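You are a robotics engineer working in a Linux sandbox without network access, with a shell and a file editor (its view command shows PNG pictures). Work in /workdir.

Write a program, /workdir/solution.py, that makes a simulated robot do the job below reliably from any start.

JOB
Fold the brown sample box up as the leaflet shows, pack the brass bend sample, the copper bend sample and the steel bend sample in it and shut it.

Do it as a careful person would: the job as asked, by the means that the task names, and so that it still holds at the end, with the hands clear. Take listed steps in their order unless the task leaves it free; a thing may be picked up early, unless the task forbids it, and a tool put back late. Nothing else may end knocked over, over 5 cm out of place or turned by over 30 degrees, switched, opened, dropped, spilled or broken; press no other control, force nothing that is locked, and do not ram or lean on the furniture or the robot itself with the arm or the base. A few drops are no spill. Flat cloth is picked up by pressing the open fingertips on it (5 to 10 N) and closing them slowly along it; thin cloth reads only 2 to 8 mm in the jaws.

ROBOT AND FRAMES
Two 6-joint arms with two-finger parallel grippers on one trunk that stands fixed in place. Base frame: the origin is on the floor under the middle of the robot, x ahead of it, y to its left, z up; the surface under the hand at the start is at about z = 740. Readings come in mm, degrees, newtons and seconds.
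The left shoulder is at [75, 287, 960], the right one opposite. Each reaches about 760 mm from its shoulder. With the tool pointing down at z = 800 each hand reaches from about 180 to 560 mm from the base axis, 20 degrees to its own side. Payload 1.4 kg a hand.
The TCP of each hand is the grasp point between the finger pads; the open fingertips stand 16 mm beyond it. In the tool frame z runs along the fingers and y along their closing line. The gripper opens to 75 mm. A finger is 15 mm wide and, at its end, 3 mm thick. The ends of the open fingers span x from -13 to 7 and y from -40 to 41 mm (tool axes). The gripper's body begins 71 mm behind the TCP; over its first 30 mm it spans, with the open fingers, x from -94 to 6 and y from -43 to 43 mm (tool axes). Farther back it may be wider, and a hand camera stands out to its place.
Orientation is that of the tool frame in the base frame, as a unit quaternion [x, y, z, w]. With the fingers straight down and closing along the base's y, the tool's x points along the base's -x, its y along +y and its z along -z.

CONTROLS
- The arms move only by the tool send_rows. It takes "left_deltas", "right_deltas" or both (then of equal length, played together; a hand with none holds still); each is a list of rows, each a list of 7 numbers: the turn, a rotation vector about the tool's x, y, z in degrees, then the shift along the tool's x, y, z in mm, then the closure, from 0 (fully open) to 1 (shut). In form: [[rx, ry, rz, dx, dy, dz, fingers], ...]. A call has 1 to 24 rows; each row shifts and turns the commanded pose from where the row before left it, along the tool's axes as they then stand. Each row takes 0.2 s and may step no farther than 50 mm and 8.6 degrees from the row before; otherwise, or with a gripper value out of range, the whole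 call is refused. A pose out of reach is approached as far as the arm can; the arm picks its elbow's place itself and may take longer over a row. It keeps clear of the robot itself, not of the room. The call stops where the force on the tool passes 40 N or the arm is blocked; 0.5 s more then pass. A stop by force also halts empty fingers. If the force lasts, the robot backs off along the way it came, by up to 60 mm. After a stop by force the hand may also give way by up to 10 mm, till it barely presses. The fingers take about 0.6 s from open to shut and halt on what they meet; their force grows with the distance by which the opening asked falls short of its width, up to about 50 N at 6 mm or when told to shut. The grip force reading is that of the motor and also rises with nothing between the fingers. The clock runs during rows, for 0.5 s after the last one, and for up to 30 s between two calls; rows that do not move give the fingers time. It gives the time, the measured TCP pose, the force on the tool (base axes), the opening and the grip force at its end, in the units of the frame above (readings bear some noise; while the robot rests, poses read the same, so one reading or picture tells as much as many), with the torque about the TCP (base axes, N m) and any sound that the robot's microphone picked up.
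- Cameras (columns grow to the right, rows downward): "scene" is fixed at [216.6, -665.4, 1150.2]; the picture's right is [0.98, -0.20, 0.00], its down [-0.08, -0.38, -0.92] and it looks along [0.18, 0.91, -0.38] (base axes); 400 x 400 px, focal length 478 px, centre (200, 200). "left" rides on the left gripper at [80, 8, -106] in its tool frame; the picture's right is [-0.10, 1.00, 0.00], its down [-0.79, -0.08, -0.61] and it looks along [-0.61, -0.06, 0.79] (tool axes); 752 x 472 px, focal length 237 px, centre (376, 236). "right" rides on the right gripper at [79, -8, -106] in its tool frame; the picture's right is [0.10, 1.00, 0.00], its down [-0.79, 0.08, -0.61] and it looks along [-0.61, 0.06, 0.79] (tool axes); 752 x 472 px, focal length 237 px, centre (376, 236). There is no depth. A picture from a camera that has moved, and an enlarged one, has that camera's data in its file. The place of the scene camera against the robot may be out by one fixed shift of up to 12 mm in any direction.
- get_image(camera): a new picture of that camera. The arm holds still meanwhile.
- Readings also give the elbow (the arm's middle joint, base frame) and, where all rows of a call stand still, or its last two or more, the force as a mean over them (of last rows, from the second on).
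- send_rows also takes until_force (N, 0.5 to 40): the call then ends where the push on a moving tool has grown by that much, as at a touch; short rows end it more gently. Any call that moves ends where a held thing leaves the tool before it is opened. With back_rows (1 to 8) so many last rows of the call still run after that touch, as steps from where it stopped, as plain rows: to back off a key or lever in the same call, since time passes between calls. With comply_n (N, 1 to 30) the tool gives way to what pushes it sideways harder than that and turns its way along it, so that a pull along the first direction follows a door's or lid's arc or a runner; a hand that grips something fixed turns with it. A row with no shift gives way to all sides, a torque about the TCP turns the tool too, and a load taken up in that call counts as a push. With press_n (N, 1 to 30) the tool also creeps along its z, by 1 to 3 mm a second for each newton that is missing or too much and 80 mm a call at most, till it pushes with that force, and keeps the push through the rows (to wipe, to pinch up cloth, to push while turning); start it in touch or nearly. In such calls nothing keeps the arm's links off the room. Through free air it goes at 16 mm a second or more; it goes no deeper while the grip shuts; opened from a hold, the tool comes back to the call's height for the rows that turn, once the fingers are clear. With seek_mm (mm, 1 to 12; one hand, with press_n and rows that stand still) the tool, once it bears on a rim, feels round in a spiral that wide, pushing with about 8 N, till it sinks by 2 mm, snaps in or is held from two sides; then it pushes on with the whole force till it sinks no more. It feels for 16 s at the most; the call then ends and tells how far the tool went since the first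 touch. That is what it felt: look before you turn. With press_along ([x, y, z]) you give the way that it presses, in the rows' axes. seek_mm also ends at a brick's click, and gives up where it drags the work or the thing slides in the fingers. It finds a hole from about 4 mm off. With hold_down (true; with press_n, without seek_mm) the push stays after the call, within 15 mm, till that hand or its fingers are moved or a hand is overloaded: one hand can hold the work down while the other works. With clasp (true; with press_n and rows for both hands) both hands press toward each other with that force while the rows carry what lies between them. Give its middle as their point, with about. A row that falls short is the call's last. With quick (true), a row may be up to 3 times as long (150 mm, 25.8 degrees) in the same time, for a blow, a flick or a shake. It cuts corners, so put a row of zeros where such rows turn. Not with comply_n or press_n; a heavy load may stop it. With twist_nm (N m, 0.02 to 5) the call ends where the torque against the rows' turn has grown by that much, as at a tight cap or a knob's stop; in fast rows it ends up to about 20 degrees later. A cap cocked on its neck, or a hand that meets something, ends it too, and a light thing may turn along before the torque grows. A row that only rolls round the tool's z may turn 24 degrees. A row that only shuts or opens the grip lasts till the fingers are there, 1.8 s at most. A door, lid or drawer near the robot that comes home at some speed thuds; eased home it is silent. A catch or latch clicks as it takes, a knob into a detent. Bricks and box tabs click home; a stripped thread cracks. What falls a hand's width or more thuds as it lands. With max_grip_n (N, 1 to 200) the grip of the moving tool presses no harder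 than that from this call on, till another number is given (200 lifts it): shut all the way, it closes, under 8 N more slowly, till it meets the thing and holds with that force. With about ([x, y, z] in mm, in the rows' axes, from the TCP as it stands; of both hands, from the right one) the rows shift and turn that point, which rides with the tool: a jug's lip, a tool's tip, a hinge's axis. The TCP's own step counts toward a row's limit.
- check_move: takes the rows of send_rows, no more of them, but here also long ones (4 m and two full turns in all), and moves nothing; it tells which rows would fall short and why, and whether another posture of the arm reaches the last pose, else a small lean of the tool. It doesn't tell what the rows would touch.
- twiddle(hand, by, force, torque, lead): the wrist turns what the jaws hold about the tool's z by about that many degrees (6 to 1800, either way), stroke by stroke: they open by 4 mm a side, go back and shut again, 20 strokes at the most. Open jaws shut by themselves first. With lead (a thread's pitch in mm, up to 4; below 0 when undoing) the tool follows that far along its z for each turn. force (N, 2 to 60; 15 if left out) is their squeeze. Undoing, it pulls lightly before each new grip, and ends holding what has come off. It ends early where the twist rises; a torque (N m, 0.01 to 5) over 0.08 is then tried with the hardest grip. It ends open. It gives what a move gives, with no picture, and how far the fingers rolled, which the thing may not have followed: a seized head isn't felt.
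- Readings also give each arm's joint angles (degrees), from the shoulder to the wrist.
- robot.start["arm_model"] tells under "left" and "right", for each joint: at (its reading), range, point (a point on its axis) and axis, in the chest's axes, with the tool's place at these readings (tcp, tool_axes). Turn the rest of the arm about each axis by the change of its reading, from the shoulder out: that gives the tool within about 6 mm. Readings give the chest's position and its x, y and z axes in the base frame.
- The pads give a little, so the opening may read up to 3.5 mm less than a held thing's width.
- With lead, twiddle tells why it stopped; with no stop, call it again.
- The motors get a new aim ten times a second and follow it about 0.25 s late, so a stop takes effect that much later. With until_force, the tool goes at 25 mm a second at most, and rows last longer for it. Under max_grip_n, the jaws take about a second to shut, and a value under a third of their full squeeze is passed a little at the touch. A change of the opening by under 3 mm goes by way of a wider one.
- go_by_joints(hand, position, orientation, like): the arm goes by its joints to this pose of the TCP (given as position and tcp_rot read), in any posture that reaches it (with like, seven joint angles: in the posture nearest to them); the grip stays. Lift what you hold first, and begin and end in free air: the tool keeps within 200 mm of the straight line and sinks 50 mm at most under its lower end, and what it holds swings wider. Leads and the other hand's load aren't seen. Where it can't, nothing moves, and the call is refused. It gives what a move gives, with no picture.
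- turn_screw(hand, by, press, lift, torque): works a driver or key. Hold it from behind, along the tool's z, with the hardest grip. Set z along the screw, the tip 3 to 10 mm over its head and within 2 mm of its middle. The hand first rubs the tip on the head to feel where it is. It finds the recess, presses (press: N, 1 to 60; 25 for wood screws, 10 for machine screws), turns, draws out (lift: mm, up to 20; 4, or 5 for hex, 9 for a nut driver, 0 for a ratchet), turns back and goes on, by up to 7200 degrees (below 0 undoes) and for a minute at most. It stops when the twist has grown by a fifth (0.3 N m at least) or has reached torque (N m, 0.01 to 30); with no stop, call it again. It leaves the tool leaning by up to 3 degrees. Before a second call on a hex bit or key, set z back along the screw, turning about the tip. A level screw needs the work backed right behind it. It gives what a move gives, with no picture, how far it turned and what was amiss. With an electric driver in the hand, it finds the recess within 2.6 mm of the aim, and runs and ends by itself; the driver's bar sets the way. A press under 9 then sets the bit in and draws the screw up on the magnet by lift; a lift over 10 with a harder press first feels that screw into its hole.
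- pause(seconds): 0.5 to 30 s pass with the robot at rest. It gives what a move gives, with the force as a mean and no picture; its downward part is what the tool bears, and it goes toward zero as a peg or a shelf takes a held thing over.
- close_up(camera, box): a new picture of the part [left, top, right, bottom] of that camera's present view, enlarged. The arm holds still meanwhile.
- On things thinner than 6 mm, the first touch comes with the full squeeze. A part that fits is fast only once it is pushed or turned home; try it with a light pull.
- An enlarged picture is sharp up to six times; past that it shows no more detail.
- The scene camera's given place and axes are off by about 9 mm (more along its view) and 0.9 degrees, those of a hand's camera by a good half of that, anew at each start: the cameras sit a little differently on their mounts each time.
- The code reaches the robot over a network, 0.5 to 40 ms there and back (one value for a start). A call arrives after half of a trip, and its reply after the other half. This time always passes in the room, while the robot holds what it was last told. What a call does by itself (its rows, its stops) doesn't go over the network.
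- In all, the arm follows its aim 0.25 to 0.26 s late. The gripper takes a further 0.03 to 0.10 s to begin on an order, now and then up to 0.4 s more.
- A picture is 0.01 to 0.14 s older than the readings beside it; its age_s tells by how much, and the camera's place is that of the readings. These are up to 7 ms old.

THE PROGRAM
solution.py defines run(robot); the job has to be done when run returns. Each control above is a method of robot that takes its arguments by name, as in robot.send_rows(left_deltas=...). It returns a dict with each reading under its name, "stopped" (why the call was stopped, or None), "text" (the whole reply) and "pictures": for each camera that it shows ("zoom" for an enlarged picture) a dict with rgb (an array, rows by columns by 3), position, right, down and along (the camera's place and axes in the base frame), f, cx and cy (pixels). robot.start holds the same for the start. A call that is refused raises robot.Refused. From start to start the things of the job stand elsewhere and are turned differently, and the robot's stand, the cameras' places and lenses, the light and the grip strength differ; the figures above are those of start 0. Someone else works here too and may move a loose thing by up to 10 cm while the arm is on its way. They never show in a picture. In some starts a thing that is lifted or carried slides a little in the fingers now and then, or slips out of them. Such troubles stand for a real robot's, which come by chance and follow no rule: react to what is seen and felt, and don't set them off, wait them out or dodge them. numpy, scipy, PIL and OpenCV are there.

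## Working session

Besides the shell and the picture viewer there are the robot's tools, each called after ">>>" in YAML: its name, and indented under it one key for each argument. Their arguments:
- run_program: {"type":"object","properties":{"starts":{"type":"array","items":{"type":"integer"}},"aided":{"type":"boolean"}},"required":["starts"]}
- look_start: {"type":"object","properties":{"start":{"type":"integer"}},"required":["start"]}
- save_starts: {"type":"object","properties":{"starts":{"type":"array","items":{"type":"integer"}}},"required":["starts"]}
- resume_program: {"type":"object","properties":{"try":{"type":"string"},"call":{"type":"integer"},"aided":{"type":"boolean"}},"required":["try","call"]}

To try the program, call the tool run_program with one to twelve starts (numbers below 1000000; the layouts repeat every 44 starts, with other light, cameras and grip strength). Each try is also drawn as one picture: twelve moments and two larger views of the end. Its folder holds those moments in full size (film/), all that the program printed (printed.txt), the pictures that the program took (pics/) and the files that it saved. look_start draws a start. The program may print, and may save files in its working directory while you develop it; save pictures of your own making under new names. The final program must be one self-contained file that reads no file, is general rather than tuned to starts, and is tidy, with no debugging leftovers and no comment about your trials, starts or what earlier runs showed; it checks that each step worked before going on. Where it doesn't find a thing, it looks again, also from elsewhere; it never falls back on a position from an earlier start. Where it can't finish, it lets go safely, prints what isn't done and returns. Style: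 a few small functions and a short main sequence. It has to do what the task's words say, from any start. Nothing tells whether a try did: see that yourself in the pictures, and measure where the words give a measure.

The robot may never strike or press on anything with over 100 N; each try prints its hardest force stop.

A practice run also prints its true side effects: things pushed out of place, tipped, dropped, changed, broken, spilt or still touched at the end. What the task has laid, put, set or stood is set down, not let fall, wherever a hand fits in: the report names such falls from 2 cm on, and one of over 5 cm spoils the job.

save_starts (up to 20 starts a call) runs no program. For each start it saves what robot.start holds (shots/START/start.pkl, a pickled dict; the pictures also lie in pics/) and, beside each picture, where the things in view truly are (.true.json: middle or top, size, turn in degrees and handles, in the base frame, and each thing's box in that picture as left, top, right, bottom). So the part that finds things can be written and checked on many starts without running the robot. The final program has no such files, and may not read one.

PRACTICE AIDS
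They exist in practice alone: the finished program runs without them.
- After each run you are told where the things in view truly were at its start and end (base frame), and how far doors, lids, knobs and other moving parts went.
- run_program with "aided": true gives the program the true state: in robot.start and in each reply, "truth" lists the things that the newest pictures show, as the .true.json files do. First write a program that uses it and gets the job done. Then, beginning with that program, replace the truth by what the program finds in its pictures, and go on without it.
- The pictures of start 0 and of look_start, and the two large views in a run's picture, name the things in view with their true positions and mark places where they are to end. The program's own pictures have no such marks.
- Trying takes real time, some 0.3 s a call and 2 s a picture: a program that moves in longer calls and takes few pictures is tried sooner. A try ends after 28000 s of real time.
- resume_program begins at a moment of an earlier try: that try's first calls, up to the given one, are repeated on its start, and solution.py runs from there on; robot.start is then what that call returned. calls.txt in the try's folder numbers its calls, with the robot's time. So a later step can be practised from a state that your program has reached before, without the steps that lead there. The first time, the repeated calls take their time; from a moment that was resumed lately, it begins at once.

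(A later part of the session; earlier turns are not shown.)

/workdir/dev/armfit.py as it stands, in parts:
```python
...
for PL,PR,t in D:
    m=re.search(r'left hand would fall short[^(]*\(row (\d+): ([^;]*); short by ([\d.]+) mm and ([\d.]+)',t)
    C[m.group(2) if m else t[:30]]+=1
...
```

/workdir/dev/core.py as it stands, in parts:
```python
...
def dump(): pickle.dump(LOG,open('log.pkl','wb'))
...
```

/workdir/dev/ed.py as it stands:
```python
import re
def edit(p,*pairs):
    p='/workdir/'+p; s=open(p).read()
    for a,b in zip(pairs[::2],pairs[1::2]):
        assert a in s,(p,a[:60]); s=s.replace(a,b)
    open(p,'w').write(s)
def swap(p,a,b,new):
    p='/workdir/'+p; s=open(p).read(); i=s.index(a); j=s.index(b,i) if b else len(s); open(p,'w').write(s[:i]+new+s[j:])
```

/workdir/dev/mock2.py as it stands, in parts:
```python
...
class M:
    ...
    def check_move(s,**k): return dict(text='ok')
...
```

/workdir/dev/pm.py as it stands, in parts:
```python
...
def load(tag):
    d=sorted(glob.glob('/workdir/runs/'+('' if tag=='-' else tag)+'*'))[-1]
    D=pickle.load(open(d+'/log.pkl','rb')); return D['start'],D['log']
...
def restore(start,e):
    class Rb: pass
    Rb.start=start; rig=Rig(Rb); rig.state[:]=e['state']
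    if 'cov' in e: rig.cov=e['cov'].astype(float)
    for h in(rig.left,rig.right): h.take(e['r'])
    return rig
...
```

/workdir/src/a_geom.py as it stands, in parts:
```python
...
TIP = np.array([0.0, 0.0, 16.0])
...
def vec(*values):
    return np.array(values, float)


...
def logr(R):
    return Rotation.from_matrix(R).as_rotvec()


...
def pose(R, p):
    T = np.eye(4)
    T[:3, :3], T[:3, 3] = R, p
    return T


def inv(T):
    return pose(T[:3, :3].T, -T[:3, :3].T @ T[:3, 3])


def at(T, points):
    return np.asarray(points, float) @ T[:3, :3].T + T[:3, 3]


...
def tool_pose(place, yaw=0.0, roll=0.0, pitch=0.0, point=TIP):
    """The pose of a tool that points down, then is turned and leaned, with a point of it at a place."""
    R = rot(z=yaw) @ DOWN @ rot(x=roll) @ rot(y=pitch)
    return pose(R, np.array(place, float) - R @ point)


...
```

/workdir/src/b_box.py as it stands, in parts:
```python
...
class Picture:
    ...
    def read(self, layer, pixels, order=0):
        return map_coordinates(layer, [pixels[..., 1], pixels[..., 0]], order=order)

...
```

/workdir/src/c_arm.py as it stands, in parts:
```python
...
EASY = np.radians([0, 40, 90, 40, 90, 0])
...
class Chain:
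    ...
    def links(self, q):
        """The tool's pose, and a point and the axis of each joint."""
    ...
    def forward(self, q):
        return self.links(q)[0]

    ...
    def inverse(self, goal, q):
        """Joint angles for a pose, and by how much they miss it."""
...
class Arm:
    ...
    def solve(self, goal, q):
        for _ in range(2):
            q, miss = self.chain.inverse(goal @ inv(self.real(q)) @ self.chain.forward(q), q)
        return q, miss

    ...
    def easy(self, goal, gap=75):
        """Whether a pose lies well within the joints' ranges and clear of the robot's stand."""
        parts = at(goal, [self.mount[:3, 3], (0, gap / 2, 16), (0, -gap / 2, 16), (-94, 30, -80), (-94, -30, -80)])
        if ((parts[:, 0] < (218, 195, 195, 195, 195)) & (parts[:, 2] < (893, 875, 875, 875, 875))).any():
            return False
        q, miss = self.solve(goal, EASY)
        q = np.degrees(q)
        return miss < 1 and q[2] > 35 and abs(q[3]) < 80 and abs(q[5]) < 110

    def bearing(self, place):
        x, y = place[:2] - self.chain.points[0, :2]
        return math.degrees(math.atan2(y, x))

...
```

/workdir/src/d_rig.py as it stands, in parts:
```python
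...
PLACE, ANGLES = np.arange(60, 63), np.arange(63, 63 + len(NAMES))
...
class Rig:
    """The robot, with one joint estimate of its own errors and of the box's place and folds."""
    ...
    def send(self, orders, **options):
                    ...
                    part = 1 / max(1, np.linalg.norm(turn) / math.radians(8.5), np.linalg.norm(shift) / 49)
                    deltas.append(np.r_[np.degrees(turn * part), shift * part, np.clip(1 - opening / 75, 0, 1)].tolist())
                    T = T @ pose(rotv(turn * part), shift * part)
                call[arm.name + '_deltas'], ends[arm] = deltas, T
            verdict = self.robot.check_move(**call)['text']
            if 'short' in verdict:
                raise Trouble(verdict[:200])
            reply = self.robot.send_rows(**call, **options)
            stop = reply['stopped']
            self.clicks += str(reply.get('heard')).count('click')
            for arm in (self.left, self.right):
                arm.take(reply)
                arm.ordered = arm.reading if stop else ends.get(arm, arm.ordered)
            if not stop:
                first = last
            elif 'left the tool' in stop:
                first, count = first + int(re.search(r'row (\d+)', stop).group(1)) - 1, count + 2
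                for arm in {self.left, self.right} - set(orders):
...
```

```bash
cd /workdir; awk '1' runs/070_start10/printed.txt | cut -c1-190 | head -118
```

```text
CKPT survey 60
71 take copper h-0 g26
  saw copper [539. -89.  26.] err [15.  6.  1.] tilt 0
108 drag [418. 276.  -8.] > [398. 145.   0.] = [414. 178.  -8.] [413. 179.  -7.]
139 drag [414. 178.  -8.] > [398. 145.   0.] = [396. 149.  -3.] [394. 148.  -3.]
151 inner wall 0 g68/12N:-0 g62/6N:28 -> 7 (seen 7) [398 142  -4]
170 inner wall 7 g66/15N:8 g58/4N:33 -> 11 (seen 12) [398 144  -4]
192 far side 0 g66/10N:0 g64/0N:8 g16/0N:8 -> 8 (seen 6) [403 144  -3]
213 far side 4 g66/0N:2 g59/0N:6 g14/0N:6 -> 6 (seen 1) [411 144  -3]
raise_sides: the left hand cannot reach
   at 226 raise_sides:1258>bend:1251>curl:1210>fly:541>head_for:393 [411. 144.  -3.] FS=6 WT=3 IW=11
265 drag [417. 141.  -4.] > [398. 145.   0.] = [399. 144.  -3.] [397. 144.  -2.]
282 far side 6 g70/12N:7 g62/6N:43 g47/14N:38 -> 14 (seen 9) [390 142  -3]
300 far side 3 g70/10N:0 g58/0N:9 g17/0N:9 -> 9 (seen 8) [401 136  -3]
318 far side 10 g73/14N:10 g66/5N:48 g47/14N:41 -> 20 (seen 19) [394 135  -4]
338 far side 20 g70/12N:22 g59/7N:63 g44/14N:55 -> 28 (seen 28) [388 133  -5]
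359 far side 28 g64/12N:29 g53/6N:68 g41/14N:63 -> 32 (seen 32) [380 133  -6]
379 far side 32 g64/10N:34 g50/0N:79 g19/2N:114 -> 55 (seen 56) [382 132  -6]
399 far side 55 g62/2N:55 g34/0N:108 g30/0N:112 g27/2N:116 g22/5N:122 -> 67 (seen 67) [383 132  -6]
447 drag [383. 132.  -6.] > [398. 145.   6.] = [390. 143.  -1.] [389. 144.  -1.]
478 drag [390. 143.  -1.] > [398. 145.   6.] = [391. 143.  -0.] [390. 144.   0.]
489 near side 0 g65/14N:1 g58/0N:0 g14/0N:0 -> 0 (seen -2) [391 139  -1]
509 near side 0 g70/11N:0 g66/8N:40 g64/10N:45 -> 19 (seen 17) [391 138  -1]
527 near side 19 g66/13N:20 g59/8N:57 g55/11N:62 -> 30 (seen 30) [391 138  -1]
547 near side 30 g63/12N:32 g50/0N:76 g18/4N:118 -> 60 (seen 60) [390 138  -1]
566 near side 60 g61/0N:63 g32/0N:126 g36/0N:116 g29/1N:135 g25/5N:140 -> 77 (seen 76) [391 137  -1]
CKPT raise_sides 731
598 stood l 74,63,2 F-1,-2,-14 g8/1 NS=77 FS=88
611 ear r 67,-35,45 F5,4,-1 g0/10 FFE=169
643 stood l -71,64,2 F3,-1,-19 g11/7 NS=94 FS=67 FFE=86
656 ear r -53,-46,34 F-1,4,-1 g0/8 NS=90 NFE=168 NBE=2
CKPT fold_front_ears 807
676 felt r 3,-202,3 F4,2,-6 g75/0 NS=77 NFE=86
680 front r -0,-203,5 F-4,-1,1 g75/0 
682 under r -4,-185,5 F0,1,-1 g75/0 
684 up r -1,-159,62 F-0,-0,3 g75/0 FW=22 WT=12 IW=21
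686 up r -1,-108,97 F5,3,-0 g75/0 FW=58
CKPT scooped 841
699 up r -30,-93,82 F2,3,-2 g54/0 FW=78 WT=9 IW=17
702 stood l -79,62,2 F2,0,-15 g4/21 NS=91 NFE=89 FW=80
703 over r -31,-69,76 F1,5,-5 g54/0 NS=89 FFE=98 FW=91 WT=17 IW=27
705 over r -31,-61,66 F2,6,-8 g54/1 FS=70 NFE=99 FFE=111 WT=37 IW=31
706 over r -31,-59,60 F5,9,-14 g54/2 FS=74 NFE=119 FFE=121 WT=49 IW=29
722 stood l 77,62,2 F-3,-1,-12 g14/0 FS=79 NFE=109 FFE=125 WT=57 IW=27
!! 723.3 stopped in row 6 (right hand): the held thing left the tool; the commanded pose is now the measured one
727 down r -28,-65,30 F4,5,0 g19/28 FS=90 NFE=90 FFE=90 FW=89 WT=96 IW=64 BW=2
728 shut r -28,-65,30 F2,5,-1 g18/50 WT=95 IW=66
730 rock r -27,-81,28 F-5,-6,-2 g12/49 FS=88 WT=70 IW=104 BW=-0
732 rock r -32,-78,27 F4,4,-2 g9/31 FW=90 WT=73 IW=107
!! 733.1 heard: click, click
733 rock r -34,-65,35 F6,8,-3 g11/50 WT=80 IW=100 BW=2
735 rock r -30,-70,27 F-3,-6,-1 g9/50 WT=73 IW=107 BW=0
749 rolled 90 89 l 5,50,113 F-4,2,-0 g75/0 IW=105
CKPT roll_front 906
774 tow [404. 158.   5.] > [393.  40.   0.] = [392.  41.   0.]
798 ear l -74,36,33 F-4,-0,1 g0/10 NBE=172 WT=76
813 ear l 72,35,39 F7,-3,-2 g0/12 NBE=91 FBE=172
CKPT fold_back_ears 989
845 take copper h0 g26
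869 rake brass [592.  22.  78.] [536. -96.]
906 take brass h0 g32
933 rake steel [634. -58.  72.] [ 544. -104.]
!! 948.0 stopped in row 20 (right hand): the force on the tool passed its limit at 40 N (the readings are from after th
pack_samples: stopped in row 20 (right hand): the force on the tool passed its limit at 40 N (the readings are from after the stop); the commanded pose is now the measured one
   at 948 pack_samples:1472>pack:1158>set_aside:1119>rake:1722>rake:1110>slide:900 [393.  40.   1.] FBE=91 IW=103
993 take steel h0 g36
CKPT pack_samples 1223
1032 far wing 1 g65/9N:2 g58/0N:1 g20/0N:1 -> 1 (seen 2) [394  41   0]
1052 far wing 1 g66/9N:1 g62/0N:37 g22/0N:17 -> 17 (seen 19) [396  41  -1]
1070 far wing 17 g63/14N:17 g52/4N:58 g38/12N:47 -> 27 (seen 28) [393  39   1]
1090 far wing 27 g64/13N:27 g49/5N:72 g35/8N:60 -> 34 (seen 35) [390  36   3]
1111 far wing 34 g63/8N:35 g41/2N:92 g29/0N:108 -> 58 (seen 58) [390  36   3]
1132 far wing 58 g62/2N:58 g38/0N:113 g35/2N:117 g24/2N:146 g20/8N:145 -> 86 (seen 101) [389  37   2]
1160 near wing 0 g70/10N:1 g64/8N:47 g60/10N:52 -> 24 (seen 25) [387  37   2]
1180 near wing 24 g64/12N:26 g51/2N:76 g22/1N:122 -> 62 (seen 61) [387  37   2]
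1200 near wing 62 g61/0N:68 g33/0N:138 g36/0N:129 g25/0N:156 g20/2N:172 -> 93 (seen 79) [388  37   2]
!! 1227.0 stopped in row 3 (left hand): the force on the tool passed its limit at 40 N (the readings are from after the 
crease_lid: stopped in row 3 (left hand): the force on the tool passed its limit at 40 N (the readings are from after the stop); the commanded pose is now the measured one
   at 1227 crease_lid:1480>bend:1251>curl:1221 [388.  37.   2.] NWg=98 FWg=86
1255 tuck 0 g66/14N:0 g60/8N:44 g57/9N:48 -> 22 (seen 22) [391  39   1]
1276 tuck 22 g64/14N:22 g51/2N:74 g22/0N:117 -> 60 (seen 61) [391  40   1]
CKPT crease_lid 1584
1315 lifted l 0,157,208 F4,-3,2 g3/22 L=13 NWg=93 T=46
1317 lowered l -4,272,114 F-0,0,-1 g3/22 L=2 T=57
1320 free l -7,275,161 F-0,0,1 g40/0 L=-0
CKPT lifted 1630
1344 up l -6,76,134 F1,-1,-1 g0/8 BW=89 L=9
1347 over l -2,13,96 F3,-4,-6 g69/0 BW=90 L=59
1349 palm l -2,65,64 F3,-3,-13 g69/0 L=67
1354 before r -1,-108,82 F4,2,-0 g0/26 L=76
1356 down l -2,56,66 F3,-3,-11 g69/0 L=78
1356  r 2,-83,78 F3,1,-1 g0/26 
1358 down l -2,45,70 F4,-4,-12 g69/0 L=83
1358  r 3,-49,82 F3,2,-1 g0/26 
1359 down l -2,45,66 F3,-4,-11 g69/0 
1359  r 4,-49,73 F-0,-1,-2 g0/26 
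1361 down l -2,45,62 F3,-3,-13 g69/0 
1361  r 3,-51,70 F0,0,-2 g0/26 
1363 pressed l -1,19,57 F3,-4,-20 g69/0 L=88 T=15
1366 free l -0,22,111 F1,-0,2 g69/0 BW=87 L=84 T=40
CKPT shut_box 1686
```

View /workdir/runs/070_start10/film.png

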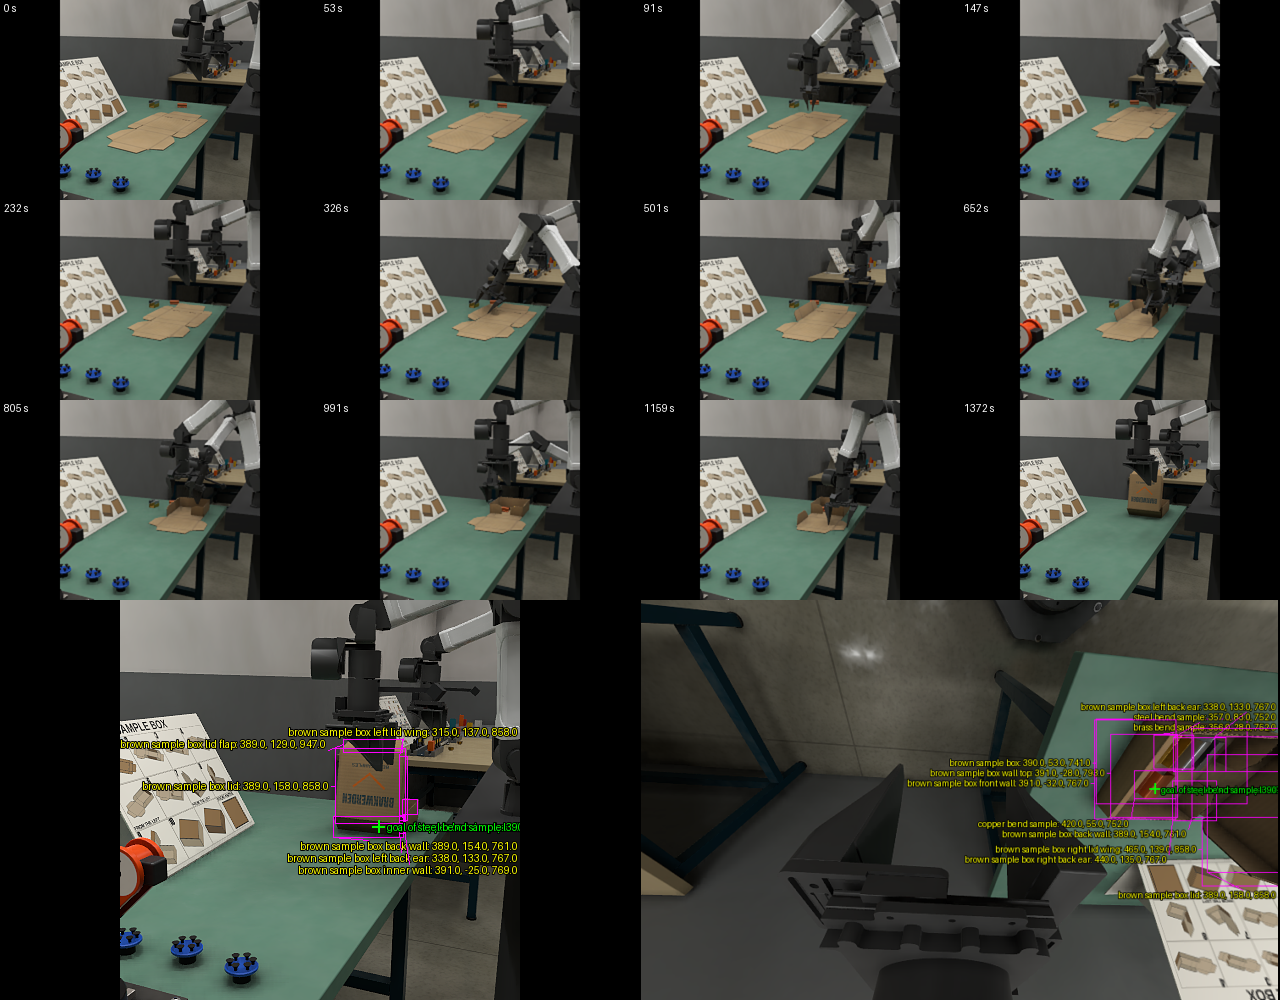

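```bash
cd /workdir; cat > /tmp/a.py <<'E'
import sys; sys.argv=['x']; exec(open('/workdir/dev/pm.py').read().split("if __name__")[0])
np.set_printoptions(precision=1,suppress=True,linewidth=200)
start,L=load('070_start10')
for e in L:
    if e['call']<1626 or e['kind']=='close_up': continue
    rig=restore(start,e); a=rig.left; T=inv(rig.box)@a.pose
    g=a.gap; t=e['true']; b=e['tbox']
    print(e['call'],e['kind'][:4],'%.0f'%e['r']['clock'],at(T,(0,g/2+1.2,16)),at(T,(0,-g/2-1.2,16)),'F%.0f'%e['r']['left_ft_force'][2],'R',at(inv(rig.box)@rig.right.pose,TIP),'BW%.0f L%.0f T%.0f'%(t['back wall'],t['lid'],t['tuck']),rig.state[PLACE],b['centre'][:2])
E
python3 /tmp/a.py; python3 dev/pm.py 070_start10 "-9:0" 3
```

```text
1627 send 1326 [-47.8 266.1 194.7] [-47.7 188.8 195. ] F-2 R [-12.8 -78.5  80.4] BW0 L-0 T57 [390.4  40.1   0.8] [390.0, 43.0]
1629 send 1328 [-47.7 266.1 194.8] [-47.6 188.8 195.1] F-1 R [ -27.8 -139.3   99.5] BW0 L-0 T57 [390.4  40.1   0.8] [390.0, 43.0]
1630 get_ 1328 [-47.7 266.1 194.8] [-47.6 188.8 195.1] F-1 R [ -27.8 -139.3   99.5] BW0 L-0 T57 [390.4  40.1   0.8] [390.0, 43.0]
1632 send 1330 [-46.1 266.8 194.9] [-46.4 189.5 195.3] F-2 R [  1.  -82.9  82.4] BW0 L-0 T57 [390.4  39.5   1. ] [390.0, 43.0]
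1634 send 1331 [-46.1 266.8 194.9] [-46.4 189.5 195.3] F-1 R [  2.  -79.5  62.9] BW0 L-0 T57 [390.4  39.5   1. ] [390.0, 43.0]
1636 send 1332 [-46.  266.8 194.9] [-46.3 189.5 195.3] F-2 R [  1.6 -79.4  63.4] BW0 L-0 T57 [390.4  39.5   1. ] [390.0, 43.0]
1638 send 1332 [-45.7 267.  194.6] [-46.  189.7 195. ] F-1 R [  0.8 -80.3  63.2] BW0 L-0 T57 [390.4  39.5   1. ] [390.0, 43.0]
1640 send 1334 [-45.6 266.9 194.7] [-45.9 189.6 195.1] F-1 R [ -0.1 -79.3  56.8] BW0 L-0 T57 [390.4  39.5   1. ] [390.0, 43.0]
1642 send 1336 [-45.5 266.9 194.7] [-45.8 189.6 195.1] F-1 R [ -2.  -79.7  54.5] BW0 L-0 T57 [390.4  39.5   1. ] [390.0, 43.0]
1644 send 1338 [ -8.2 355.8  97.4] [ -7.6 338.  120.8] F1 R [ -2.  -79.8  54.5] BW0 L-0 T57 [390.4  39.5   1. ] [390.0, 43.0]
1646 send 1340 [ -4.3 348.6  44.2] [ -4.3 347.1  46.1] F1 R [ -2.  -79.9  54.5] BW0 L-0 T57 [390.4  39.5   1. ] [390.0, 43.0]
1648 send 1344 [ -6.1  77.5 132.3] [ -6.1  75.6 133.7] F1 R [ -2.1 -80.   54.5] BW89 L9 T57 [390.4  39.5   1. ] [390.0, 43.0]
1650 send 1347 [-2.4 74.7 60.1] [-2.3 13.  96.4] F6 R [ -2.  -80.   54.5] BW90 L59 T57 [390.4  39.5   1. ] [390.0, 43.0]
1653 send 1349 [-2.4 74.7 58.3] [-1.8 12.9 94. ] F13 R [ -2.  -80.1  54.5] BW90 L67 T57 [390.4  39.5   1. ] [390.0, 43.0]
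1655 send 1350 [-2.4 74.6 58.3] [-1.8 12.8 94. ] F14 R [  0.6 -80.6  58.1] BW90 L67 T57 [390.4  39.5   1. ] [390.0, 43.0]
1657 send 1351 [-2.4 74.6 58.3] [-1.8 12.8 94. ] F14 R [ -2.7 -80.7  61.7] BW90 L66 T57 [390.4  39.5   1. ] [390.0, 42.0]
1659 send 1352 [-2.4 74.2 57. ] [-1.8 12.4 92.6] F11 R [  -1.8 -122.6   67.6] BW90 L76 T57 [390.4  39.5   1. ] [390.0, 42.0]
1661 send 1354 [-2.4 74.1 56.9] [-1.7 12.3 92.5] F11 R [  -0.6 -107.9   81.9] BW90 L76 T57 [390.4  39.5   1. ] [390.0, 42.0]
1664 send 1356 [-2.1 73.4 56.7] [-1.4 11.  91.2] F11 R [  1.7 -83.2  78.3] BW90 L78 T57 [390.4  39.5   1. ] [390.0, 42.0]
1667 send 1358 [-2.2 72.6 56.2] [-1.9  9.4 89.2] F12 R [  3.4 -48.9  82. ] BW90 L83 T57 [390.4  39.5   1. ] [390.0, 42.0]
1670 send 1359 [-2.2 71.  56.1] [-2.4  3.6 80.4] F11 R [  4.4 -48.7  72.7] BW90 L83 T57 [390.4  39.5   1. ] [390.0, 42.0]
1673 send 1361 [-1.7 70.2 56.4] [-2.1  0.3 71.7] F13 R [  2.9 -50.7  70.2] BW90 L83 T56 [390.4  39.5   1. ] [390.0, 42.0]
1676 send 1363 [-0.8 70.7 56.1] [-1.3 -0.6 57.2] F20 R [ -2.2 -96.1  66.3] BW90 L88 T15 [390.4  39.5   1. ] [390.0, 41.0]
1678 get_ 1363 [-0.8 70.7 56.1] [-1.3 -0.6 57.2] F20 R [ -2.2 -96.1  66.3] BW90 L88 T15 [390.4  39.5   1. ] [390.0, 41.0]
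1680 send 1365 [-0.4 69.9 58. ] [-0.6 -1.7 57.8] F8 R [ -2.3 -96.3  66.3] BW90 L88 T15 [390.4  39.5   1. ] [390.0, 41.0]
1682 send 1366 [ -0.5  73.4 112.2] [ -0.1   1.9 110.7] F-2 R [ -2.4 -96.4  66.3] BW87 L84 T40 [390.4  39.5   1. ] [390.0, 41.0]
1684 send 1369 [-84.5 380.8 195.4] [-84.2 303.5 195.1] F2 R [ -2.6 -96.6  66.4] BW87 L84 T42 [390.4  39.5   1. ] [390.0, 41.0]
1686 send 1372 [-86.7 381.1 195.1] [-88.1 303.8 195.6] F1 R [ -91.5 -365.5  192.9] BW49 L50 T49 [390.4  39.5   1. ] [390.0, 53.0]
```

View /tmp/m.png

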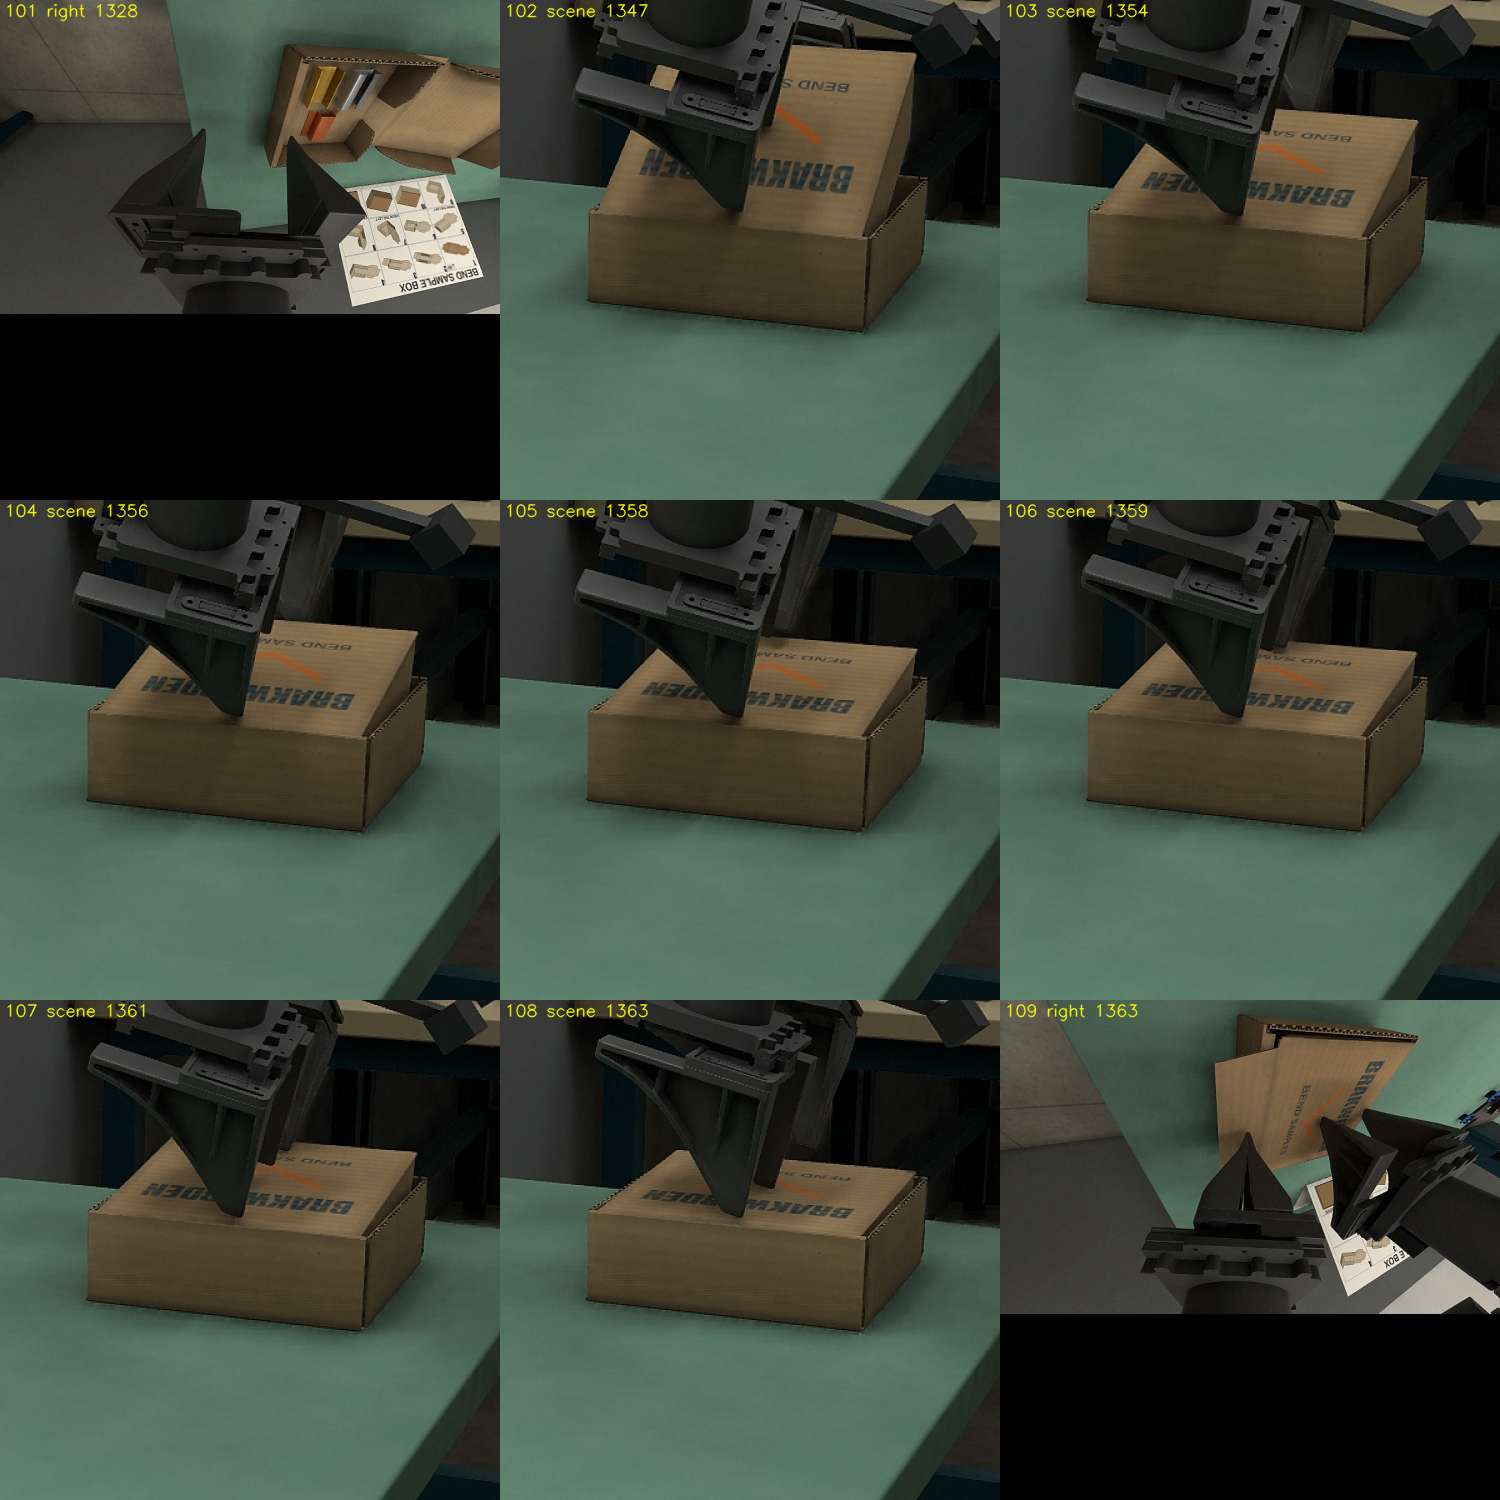

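```bash
cd /workdir; cat > /tmp/a.py <<'E'
import sys; sys.argv=['x']; exec(open('/workdir/dev/pm.py').read().split("if __name__")[0])
np.set_printoptions(precision=1,suppress=True,linewidth=200)
start,L=load('070_start17')
for e in L:
    if not 58<e['call']<68: continue
    rig=restore(start,e); a=rig.right; T=e['arms']['right']['ordered']
    print(e['call'],e['kind'][:4],at(T,TIP),'cam',at(T,a.mount[:3,3]),'body',at(T,(-94,43,-71)),at(T,(-94,-43,-71)),'z',T[:3,2]*100,np.degrees(a.q),a.chain.links(a.q)[1][2:].round())
E
python3 /tmp/a.py; grep short runs/070_start17/printed.txt | head -1; python3 -c "
import numpy as np; np.set_printoptions(precision=0,suppress=True,linewidth=200); print(np.load('dev/spheres.npy').T)"; nproc
```

```text
60 send [ 476.6 -296.8  901.5] cam [ 393.3 -271.  1018.2] body [ 574.9 -290.1  993.9] [ 542.5 -369.8  994. ] z [  5.5  -2.4 -99.8] [ -5.8   6.  104.6  70.3  91.6  -4.1] [[ 108. -305. 1222.]
 [ 357. -330. 1192.]
 [ 395. -334. 1117.]
 [ 355. -331. 1083.]]
62 send [ 307.4 -338.1  937.3] cam [ 228.  -340.9 1059.3] body [ 402.3 -293.8 1022.7] [ 401.  -379.8 1025.3] z [  -0.3   -3.  -100. ] [55.5 28.8 99.7 51.4 88.8  0.2] [[ 143. -179. 1191.]
 [ 273.   10. 1086.]
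 [ 296.   43. 1012.]
 [ 273.   10.  977.]]
63 get_ [245.  -16.7 826.6] cam [207.  -89.2 947.1] body [264.8  82.9 915.6] [335.2  33.6 913.7] z [  -1.2    2.2 -100. ] [55.5 28.8 99.7 51.4 88.8  0.2] [[ 143. -179. 1191.]
 [ 273.   10. 1086.]
 [ 296.   43. 1012.]
 [ 273.   10.  977.]]
65 send [245.  -16.7 826.6] cam [207.  -89.2 947.1] body [264.8  82.9 915.6] [335.2  33.6 913.7] z [  -1.2    2.2 -100. ] [ 53.    8.  130.4  32.2  72.1 -49.3] [[  94. -255. 1221.]
 [ 219.  -89. 1078.]
 [ 250.  -48. 1011.]
 [ 221.  -69.  972.]]
raise_sides: right hand would fall short: row 2 (row 2: the arm would meet the robot's body; short by 20.0 mm and 0.0 degrees; no clear posture reaches the last pose from here; it does with the tool turned by [-3.
[[   1.  -13.  -50.   -9.  -25.  -87.  -83.  -43.  -57.  -55.  -36.   66.   16. -106.]
 [   3.    5.   -2.   32.  -60.   63.  -47.    4.  -22.  -15.  -12.    5.    3.    6.]
 [   5.  -26.  -46.  -80. -107.  -80.  -82. -109. -148. -201. -238.  -98. -135. -127.]
 [   7.   13.    5.   24.   13.   12.   11.   19.   18.   56.   60.   12.   25.   15.]]
2
```

```bash
cd /workdir; cat > dev/y3.py <<'E'
def run(robot):
    rig = Rig(robot); a = rig.right; rng = np.random.default_rng(0); out = []
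    while len(out) < 330:
        x, y = rng.uniform(175, 260), rng.uniform(-220, 120)
        G = tool_pose((x, y, rng.uniform(740, 800)), a.bearing(vec(x, y)) + rng.uniform(-60, 110), rng.uniform(-40, 25), rng.uniform(-40, 30))
        q, miss = a.chain.inverse(G, EASY)
        if miss > 1 or abs(q[3]) > 1.45 or abs(q[5]) > 1.95: continue
        H = pose(G[:3, :3], G[:3, 3] + (110, 0, 60)); rows = []
        for A, B in ((a.reading, H), (H, G)):
            s = inv(A) @ B; rows.append(np.r_[np.degrees(logr(s[:3, :3])), s[:3, 3], 1].tolist())
        out.append((G, a.chain.links(q)[1], robot.check_move(right_deltas=rows)['text']))
    pickle.dump(out, open('scan.pkl', 'wb'))
E
sh dev/mk2 y3
```

```text
(no output)
```

>>> run_program:
  starts: [17]
  aided: true

```text
start 17: the program ran to its end; ended at 2 s after 330 calls; force stops 0; side effects: none; picture: runs/071_start17/film.png
truly, at the start (base frame, mm): brown sample box middle [286.0, 229.0, 741.0], turned -9.0 degrees; brass bend sample middle [438.0, -103.0, 749.0], turned -159.0 degrees; brown sample box inside top [287.0, 231.0, 743.0], turned -9.0 degrees; copper bend sample middle [211.0, -69.0, 749.0], turned -111.0 degrees; steel bend sample middle [340.0, -74.0, 749.0], turned 4.0 degrees; brown sample box right side middle [390.0, 213.0, 741.0], turned to -0.0 degrees (shut 90.0, open 0.0); brown sample box inner wall middle [262.0, 64.0, 741.0], turned to -0.0 degrees (shut 90.0, open 0.0); brown sample box back wall middle [303.0, 338.0, 741.0], turned to -0.0 degrees (shut 90.0, open 0.0); brown sample box front wall middle [270.0, 120.0, 741.0], turned to -0.0 degrees (shut 90.0, open 0.0); brown sample box right back ear middle [406.0, 322.0, 741.0], turned to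 0.0 degrees (shut 90.0, open 0.0); brown sample box right front ear middle [373.0, 105.0, 741.0], turned to -0.0 degrees (shut 90.0, open 0.0); brown sample box wall top middle [266.0, 92.0, 741.0], turned to -0.0 degrees (shut 90.0, open 0.0); brown sample box left side middle [183.0, 244.0, 741.0], turned to -0.0 degrees (shut 90.0, open 0.0); brown sample box left back ear middle [199.0, 352.0, 741.0], turned to 0.0 degrees (shut 90.0, open 0.0); brown sample box left front ear middle [167.0, 136.0, 741.0], turned to -0.0 degrees (shut 90.0, open 0.0); brown sample box lid middle [318.0, 441.0, 741.0], turned to 0.0 degrees (shut 90.0, open 0.0)
truly, at the end (base frame, mm): brown sample box middle [286.0, 229.0, 741.0], turned -9.0 degrees; brass bend sample middle [438.0, -103.0, 749.0], turned -159.0 degrees; brown sample box inside top [287.0, 231.0, 743.0], turned -9.0 degrees; copper bend sample middle [211.0, -69.0, 749.0], turned -111.0 degrees; steel bend sample middle [340.0, -74.0, 749.0], turned 4.0 degrees; brown sample box right side middle [390.0, 213.0, 741.0], turned to -0.0 degrees (shut 90.0, open 0.0); brown sample box inner wall middle [262.0, 64.0, 741.0], turned to -0.0 degrees (shut 90.0, open 0.0); brown sample box back wall middle [303.0, 338.0, 741.0], turned to -0.0 degrees (shut 90.0, open 0.0); brown sample box front wall middle [270.0, 120.0, 741.0], turned to -0.0 degrees (shut 90.0, open 0.0); brown sample box right back ear middle [406.0, 322.0, 741.0], turned to 0.0 degrees (shut 90.0, open 0.0); brown sample box right front ear middle [373.0, 105.0, 741.0], turned to -0.0 degrees (shut 90.0, open 0.0); brown sample box wall top middle [266.0, 92.0, 741.0], turned to -0.0 degrees (shut 90.0, open 0.0); brown sample box left side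 middle [183.0, 244.0, 741.0], turned to -0.0 degrees (shut 90.0, open 0.0); brown sample box left back ear middle [199.0, 352.0, 741.0], turned to 0.0 degrees (shut 90.0, open 0.0); brown sample box left front ear middle [167.0, 136.0, 741.0], turned to -0.0 degrees (shut 90.0, open 0.0); brown sample box lid middle [318.0, 441.0, 741.0], turned to 0.0 degrees (shut 90.0, open 0.0)
truly, parts that move: brown sample box right side turns from 90 (shut) to 0 (open) degrees: -0 at the start, -0 to -0 on the way, -0 at the end; brown sample box inner wall turns from 90 (shut) to 0 (open) degrees: -0 at the start, -0 to -0 on the way, -0 at the end; brown sample box back wall turns from 90 (shut) to 0 (open) degrees: -0 at the start, -0 to -0 on the way, -0 at the end; brown sample box front wall turns from 90 (shut) to 0 (open) degrees: -0 at the start, -0 to -0 on the way, -0 at the end; brown sample box right back ear turns from 90 (shut) to 0 (open) degrees: 0 at the start, 0 to 0 on the way, 0 at the end; brown sample box right front ear turns from 90 (shut) to 0 (open) degrees: -0 at the start, -0 to -0 on the way, -0 at the end; brown sample box wall top turns from 90 (shut) to 0 (open) degrees: -0 at the start, -0 to -0 on the way, -0 at the end; brown sample box left side turns from 90 (shut) to 0 (open) degrees: -0 at the start, -0 to -0 on the way, -0 at the end
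```

```bash
cd /workdir; cat > /tmp/a.py <<'E'
import sys,re; sys.argv=['x']; exec(open('/workdir/dev/pm.py').read().split("if __name__")[0])
np.set_printoptions(precision=0,suppress=True,linewidth=200)
O=pickle.load(open(sorted(glob.glob('runs/*_start17/scan.pkl'))[-1],'rb'))
import collections; print(collections.Counter(re.sub(r'[\d.]+','#',o[2])[:95] for o in O).most_common(6))
P=np.array([(0,0,16),(80,-8,-106),(-94,43,-71),(-94,-43,-71),(0,43,-71),(0,-43,-71),(-44,0,-220)])
X=np.array([at(o[0],P) for o in O]); bad=np.array(['row 2: the arm would meet' in o[2] for o in O]); ok=np.array(['short' not in o[2] for o in O])
print(bad.sum(),ok.sum())
for k in range(len(P)): print(P[k],'min x ok',np.sort(X[ok,k,0])[:8], X[ok,k][np.argsort(X[ok,k,0])[:3],1:].ravel())
lim=np.array([np.sort(X[ok,k,0])[2] for k in range(len(P))])+8
for i in np.nonzero(bad&(X[:,:,0]>lim).all(1))[0][:16]: print(X[i,:,0],X[i,:,2],X[i,0,1].round(),re.search(r'short by ([\d.]+)',O[i][2]).group(1))
E
python3 /tmp/a.py
```

```text
[("right hand would fall short: row # (row #: the arm would meet the robot's body; short by # mm a", 163), ('every row is in reach', 96), ('right hand would fall short: row #, # (row #: the arm would meet the other arm; short by # mm a', 30), ('right hand would fall short: row #, # (row #: joint # at its end (# is at the shoulder); short ', 25), ('right hand would fall short: row # (row #: joint # at its end (# is at the shoulder); short by ', 11), ("right hand would fall short: row #, # (row #: the arm would meet the robot's body; short by # m", 3)]
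165 96
[ 0  0 16] min x ok [185. 190. 190. 195. 196. 198. 199. 200.] [-203.  779. -106.  788.  -60.  800.]
[  80   -8 -106] min x ok [ 82.  88. 115. 120. 121. 126. 127. 131.] [-102.  888.  -66.  883. -148.  862.]
[-94  43 -71] min x ok [155. 161. 175. 175. 177. 177. 178. 182.] [-119.  902.  -73.  896.  -27.  902.]
[-94 -43 -71] min x ok [212. 214. 217. 218. 227. 230. 244. 255.] [ 68. 909.  81. 875. 132. 896.]
[  0  43 -71] min x ok [164. 177. 185. 188. 188. 189. 190. 192.] [-44. 891. -27. 857.  19. 826.]
[  0 -43 -71] min x ok [170. 172. 193. 196. 199. 200. 203. 205.] [-126.  868. -108.  883. -196.  840.]
[ -44    0 -220] min x ok [168. 170. 177. 194. 196. 203. 207. 210.] [ -25.  980. -127. 1029.  -20. 1018.]
[258. 147. 276. 315. 202. 241. 193.] [759. 833. 876. 881. 834. 840. 990.] -19.0 48.0
[239. 124. 282. 302. 197. 217. 192.] [ 775.  862.  883.  894.  851.  862. 1010.] -71.0 8.0
[245. 160. 284. 329. 206. 251. 237.] [769. 801. 897. 847. 849. 799. 941.] -21.0 34.0
[247. 149. 321. 328. 229. 236. 250.] [745. 838. 858. 827. 839. 809. 969.] 82.0 36.0
[256. 148. 323. 280. 249. 205. 212.] [744. 822. 860. 864. 820. 825. 976.] -210.0 51.0
[246. 144. 316. 324. 225. 233. 242.] [755. 859. 856. 860. 838. 842. 994.] 40.0 9.0
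[243. 164. 313. 341. 224. 253. 273.] [742. 816. 858. 810. 836. 787. 940.] -70.0 28.0
[257. 153. 286. 325. 208. 247. 214.] [745. 830. 859. 862. 825. 828. 981.] -164.0 44.0
[252. 223. 291. 356. 231. 296. 311.] [ 792.  903.  894.  874.  887.  867. 1024.] 84.0 96.0
[246. 149. 303. 329. 215. 242. 238.] [790. 855. 913. 869. 881. 837. 992.] -54.0 21.0
[248. 169. 323. 347. 233. 257. 282.] [749. 836. 861. 819. 844. 803. 959.] 23.0 21.0
[256. 149. 320. 328. 230. 238. 238.] [766. 852. 885. 857. 859. 831. 992.] -149.0 24.0
[246. 154. 265. 316. 194. 245. 208.] [773. 834. 902. 884. 855. 837. 994.] -71.0 41.0
[235. 126. 299. 305. 209. 214. 214.] [783. 860. 902. 860. 877. 835. 992.] -36.0 16.0
```

```bash
cd /workdir; cat >> /tmp/a.py <<'E'
print('---')
parts=X[:,:4]; e=~((parts[:,:,0]<(195,218,195,195))&(parts[:,:,2]<(875,893,875,875))).any(1)
for i in np.nonzero(bad&e)[0][:14]: print(X[i,:,0],X[i,:,2],X[i,0,1].round(),re.search(r'short by ([\d.]+)',O[i][2]).group(1))
print(e.sum(),(e&bad).sum())
start,L=load('070_start17')
e=[e for e in L if e['call']==65][0]; G=e['arms']['right']['goal']; print(at(G,P).T); rig=restore(start,e); a=rig.right; q=a.solve(G,EASY)[0]; print(at(a.chain.forward(q),P).T, np.degrees(q))
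E
python3 /tmp/a.py | sed -n '/---/,$p'
```

```text
---
[206. 180. 214. 290. 171. 247. 235.] [ 772.  903.  845.  847.  857.  859. 1000.] -24.0 16.0
[236. 297. 147. 215. 206. 273. 218.] [ 800.  883.  902.  923.  868.  889. 1028.] -55.0 5.0
[237. 166. 189. 262. 162. 235. 145.] [ 799.  897.  875.  910.  859.  894. 1018.] -28.0 18.0
[249. 326. 152. 201. 229. 278. 226.] [ 796.  898.  890.  908.  870.  888. 1031.] -101.0 4.0
[226. 308. 169. 239. 216. 286. 273.] [762. 854. 878. 863. 851. 837. 997.] -170.0 9.0
[208. 256. 117. 188. 170. 241. 176.] [ 781.  884.  877.  892.  857.  873. 1018.] 37.0 43.0
[213. 315. 131. 160. 217. 246. 223.] [ 795.  887.  895.  913.  867.  886. 1028.] 49.0 12.0
[201. 173. 240. 306. 180. 246. 261.] [ 782.  910.  863.  855.  872.  864. 1011.] -93.0 5.0
[224. 316. 136. 177. 217. 258. 223.] [ 791.  887.  892.  906.  867.  881. 1027.] 43.0 11.0
[197. 240.  90. 152. 154. 216. 134.] [ 798.  908.  879.  904.  868.  893. 1027.] -172.0 51.0
[252. 223. 291. 356. 231. 296. 311.] [ 792.  903.  894.  874.  887.  867. 1024.] 84.0 96.0
[200. 299. 114. 138. 203. 227. 198.] [ 781.  882.  878.  893.  858.  872. 1018.] 27.0 35.0
[227. 304. 142. 203. 208. 269. 228.] [ 797.  886.  903.  916.  872.  885. 1032.] -40.0 8.0
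[215. 233. 174. 260. 177. 263. 228.] [ 774.  878.  879.  874.  861.  857. 1013.] -26.0 8.0
96 17
[[ 202.  251.  148.  229.  175.  256.  226.]
 [ -66. -174.  -24.    3. -108.  -80. -103.]
 [ 812.  897.  928.  925.  895.  891. 1048.]]
[[ 207.  255.  155.  237.  180.  262.  233.]
 [ -62. -172.  -20.    6. -104.  -78. -102.]
 [ 819.  902.  937.  932.  902.  897. 1054.]] [ 53.   7. 132.  31.  71. -52.]
```

```bash
cd /workdir; cat > /tmp/e.py <<'E'
exec(open('dev/ed.py').read())
swap('src/c_arm.py',"        parts = at(goal, [self.mount","        q, miss = self.solve(goal, EASY)\n        q = np.degrees(q)",
"""        camera, *parts = at(goal, [self.mount[:3, 3], (0, gap / 2, 16), (0, -gap / 2, 16), (-94, 43, -71), (-94, -43, -71),
                                   (0, 43, -71), (0, -43, -71), (-44, 0, -220)])
        if (camera[0] < 218 and camera[2] < 893) or min(part[0] for part in parts) < 192:
            return False
""")
edit('src/d_rig.py',"            stop = reply['stopped']\n","            stop = reply['stopped'] or ('a pose is out of reach' if 'out of reach' in reply['text'] else None)\n")
E
python3 /tmp/e.py;  cat >> /tmp/a.py <<'E'
print('===')
e=~((X[:,1,0]<218)&(X[:,1,2]<893))&(np.delete(X[:,:,0],1,1).min(1)>192); print(e.sum(),(e&bad).sum())
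for yaw in range(30,170,15):
  print(yaw,[(r,p) for r in (0,-15,-30,-40) for p in (-15,0,15) if all(a.easy(tool_pose((201,-67,z),yaw,r,p),0) for z in (752,812))])
E
python3 /tmp/a.py | sed -n '/===/,$p'
```

```text
===
70 1
30 []
45 [(-30, 15), (-40, 15)]
60 [(-30, 0), (-30, 15), (-40, 0), (-40, 15)]
75 [(-30, -15), (-30, 0), (-30, 15), (-40, -15), (-40, 0)]
90 [(-30, -15), (-30, 0), (-30, 15), (-40, -15), (-40, 0)]
105 [(-30, -15), (-40, -15)]
120 []
135 []
150 []
165 []
```

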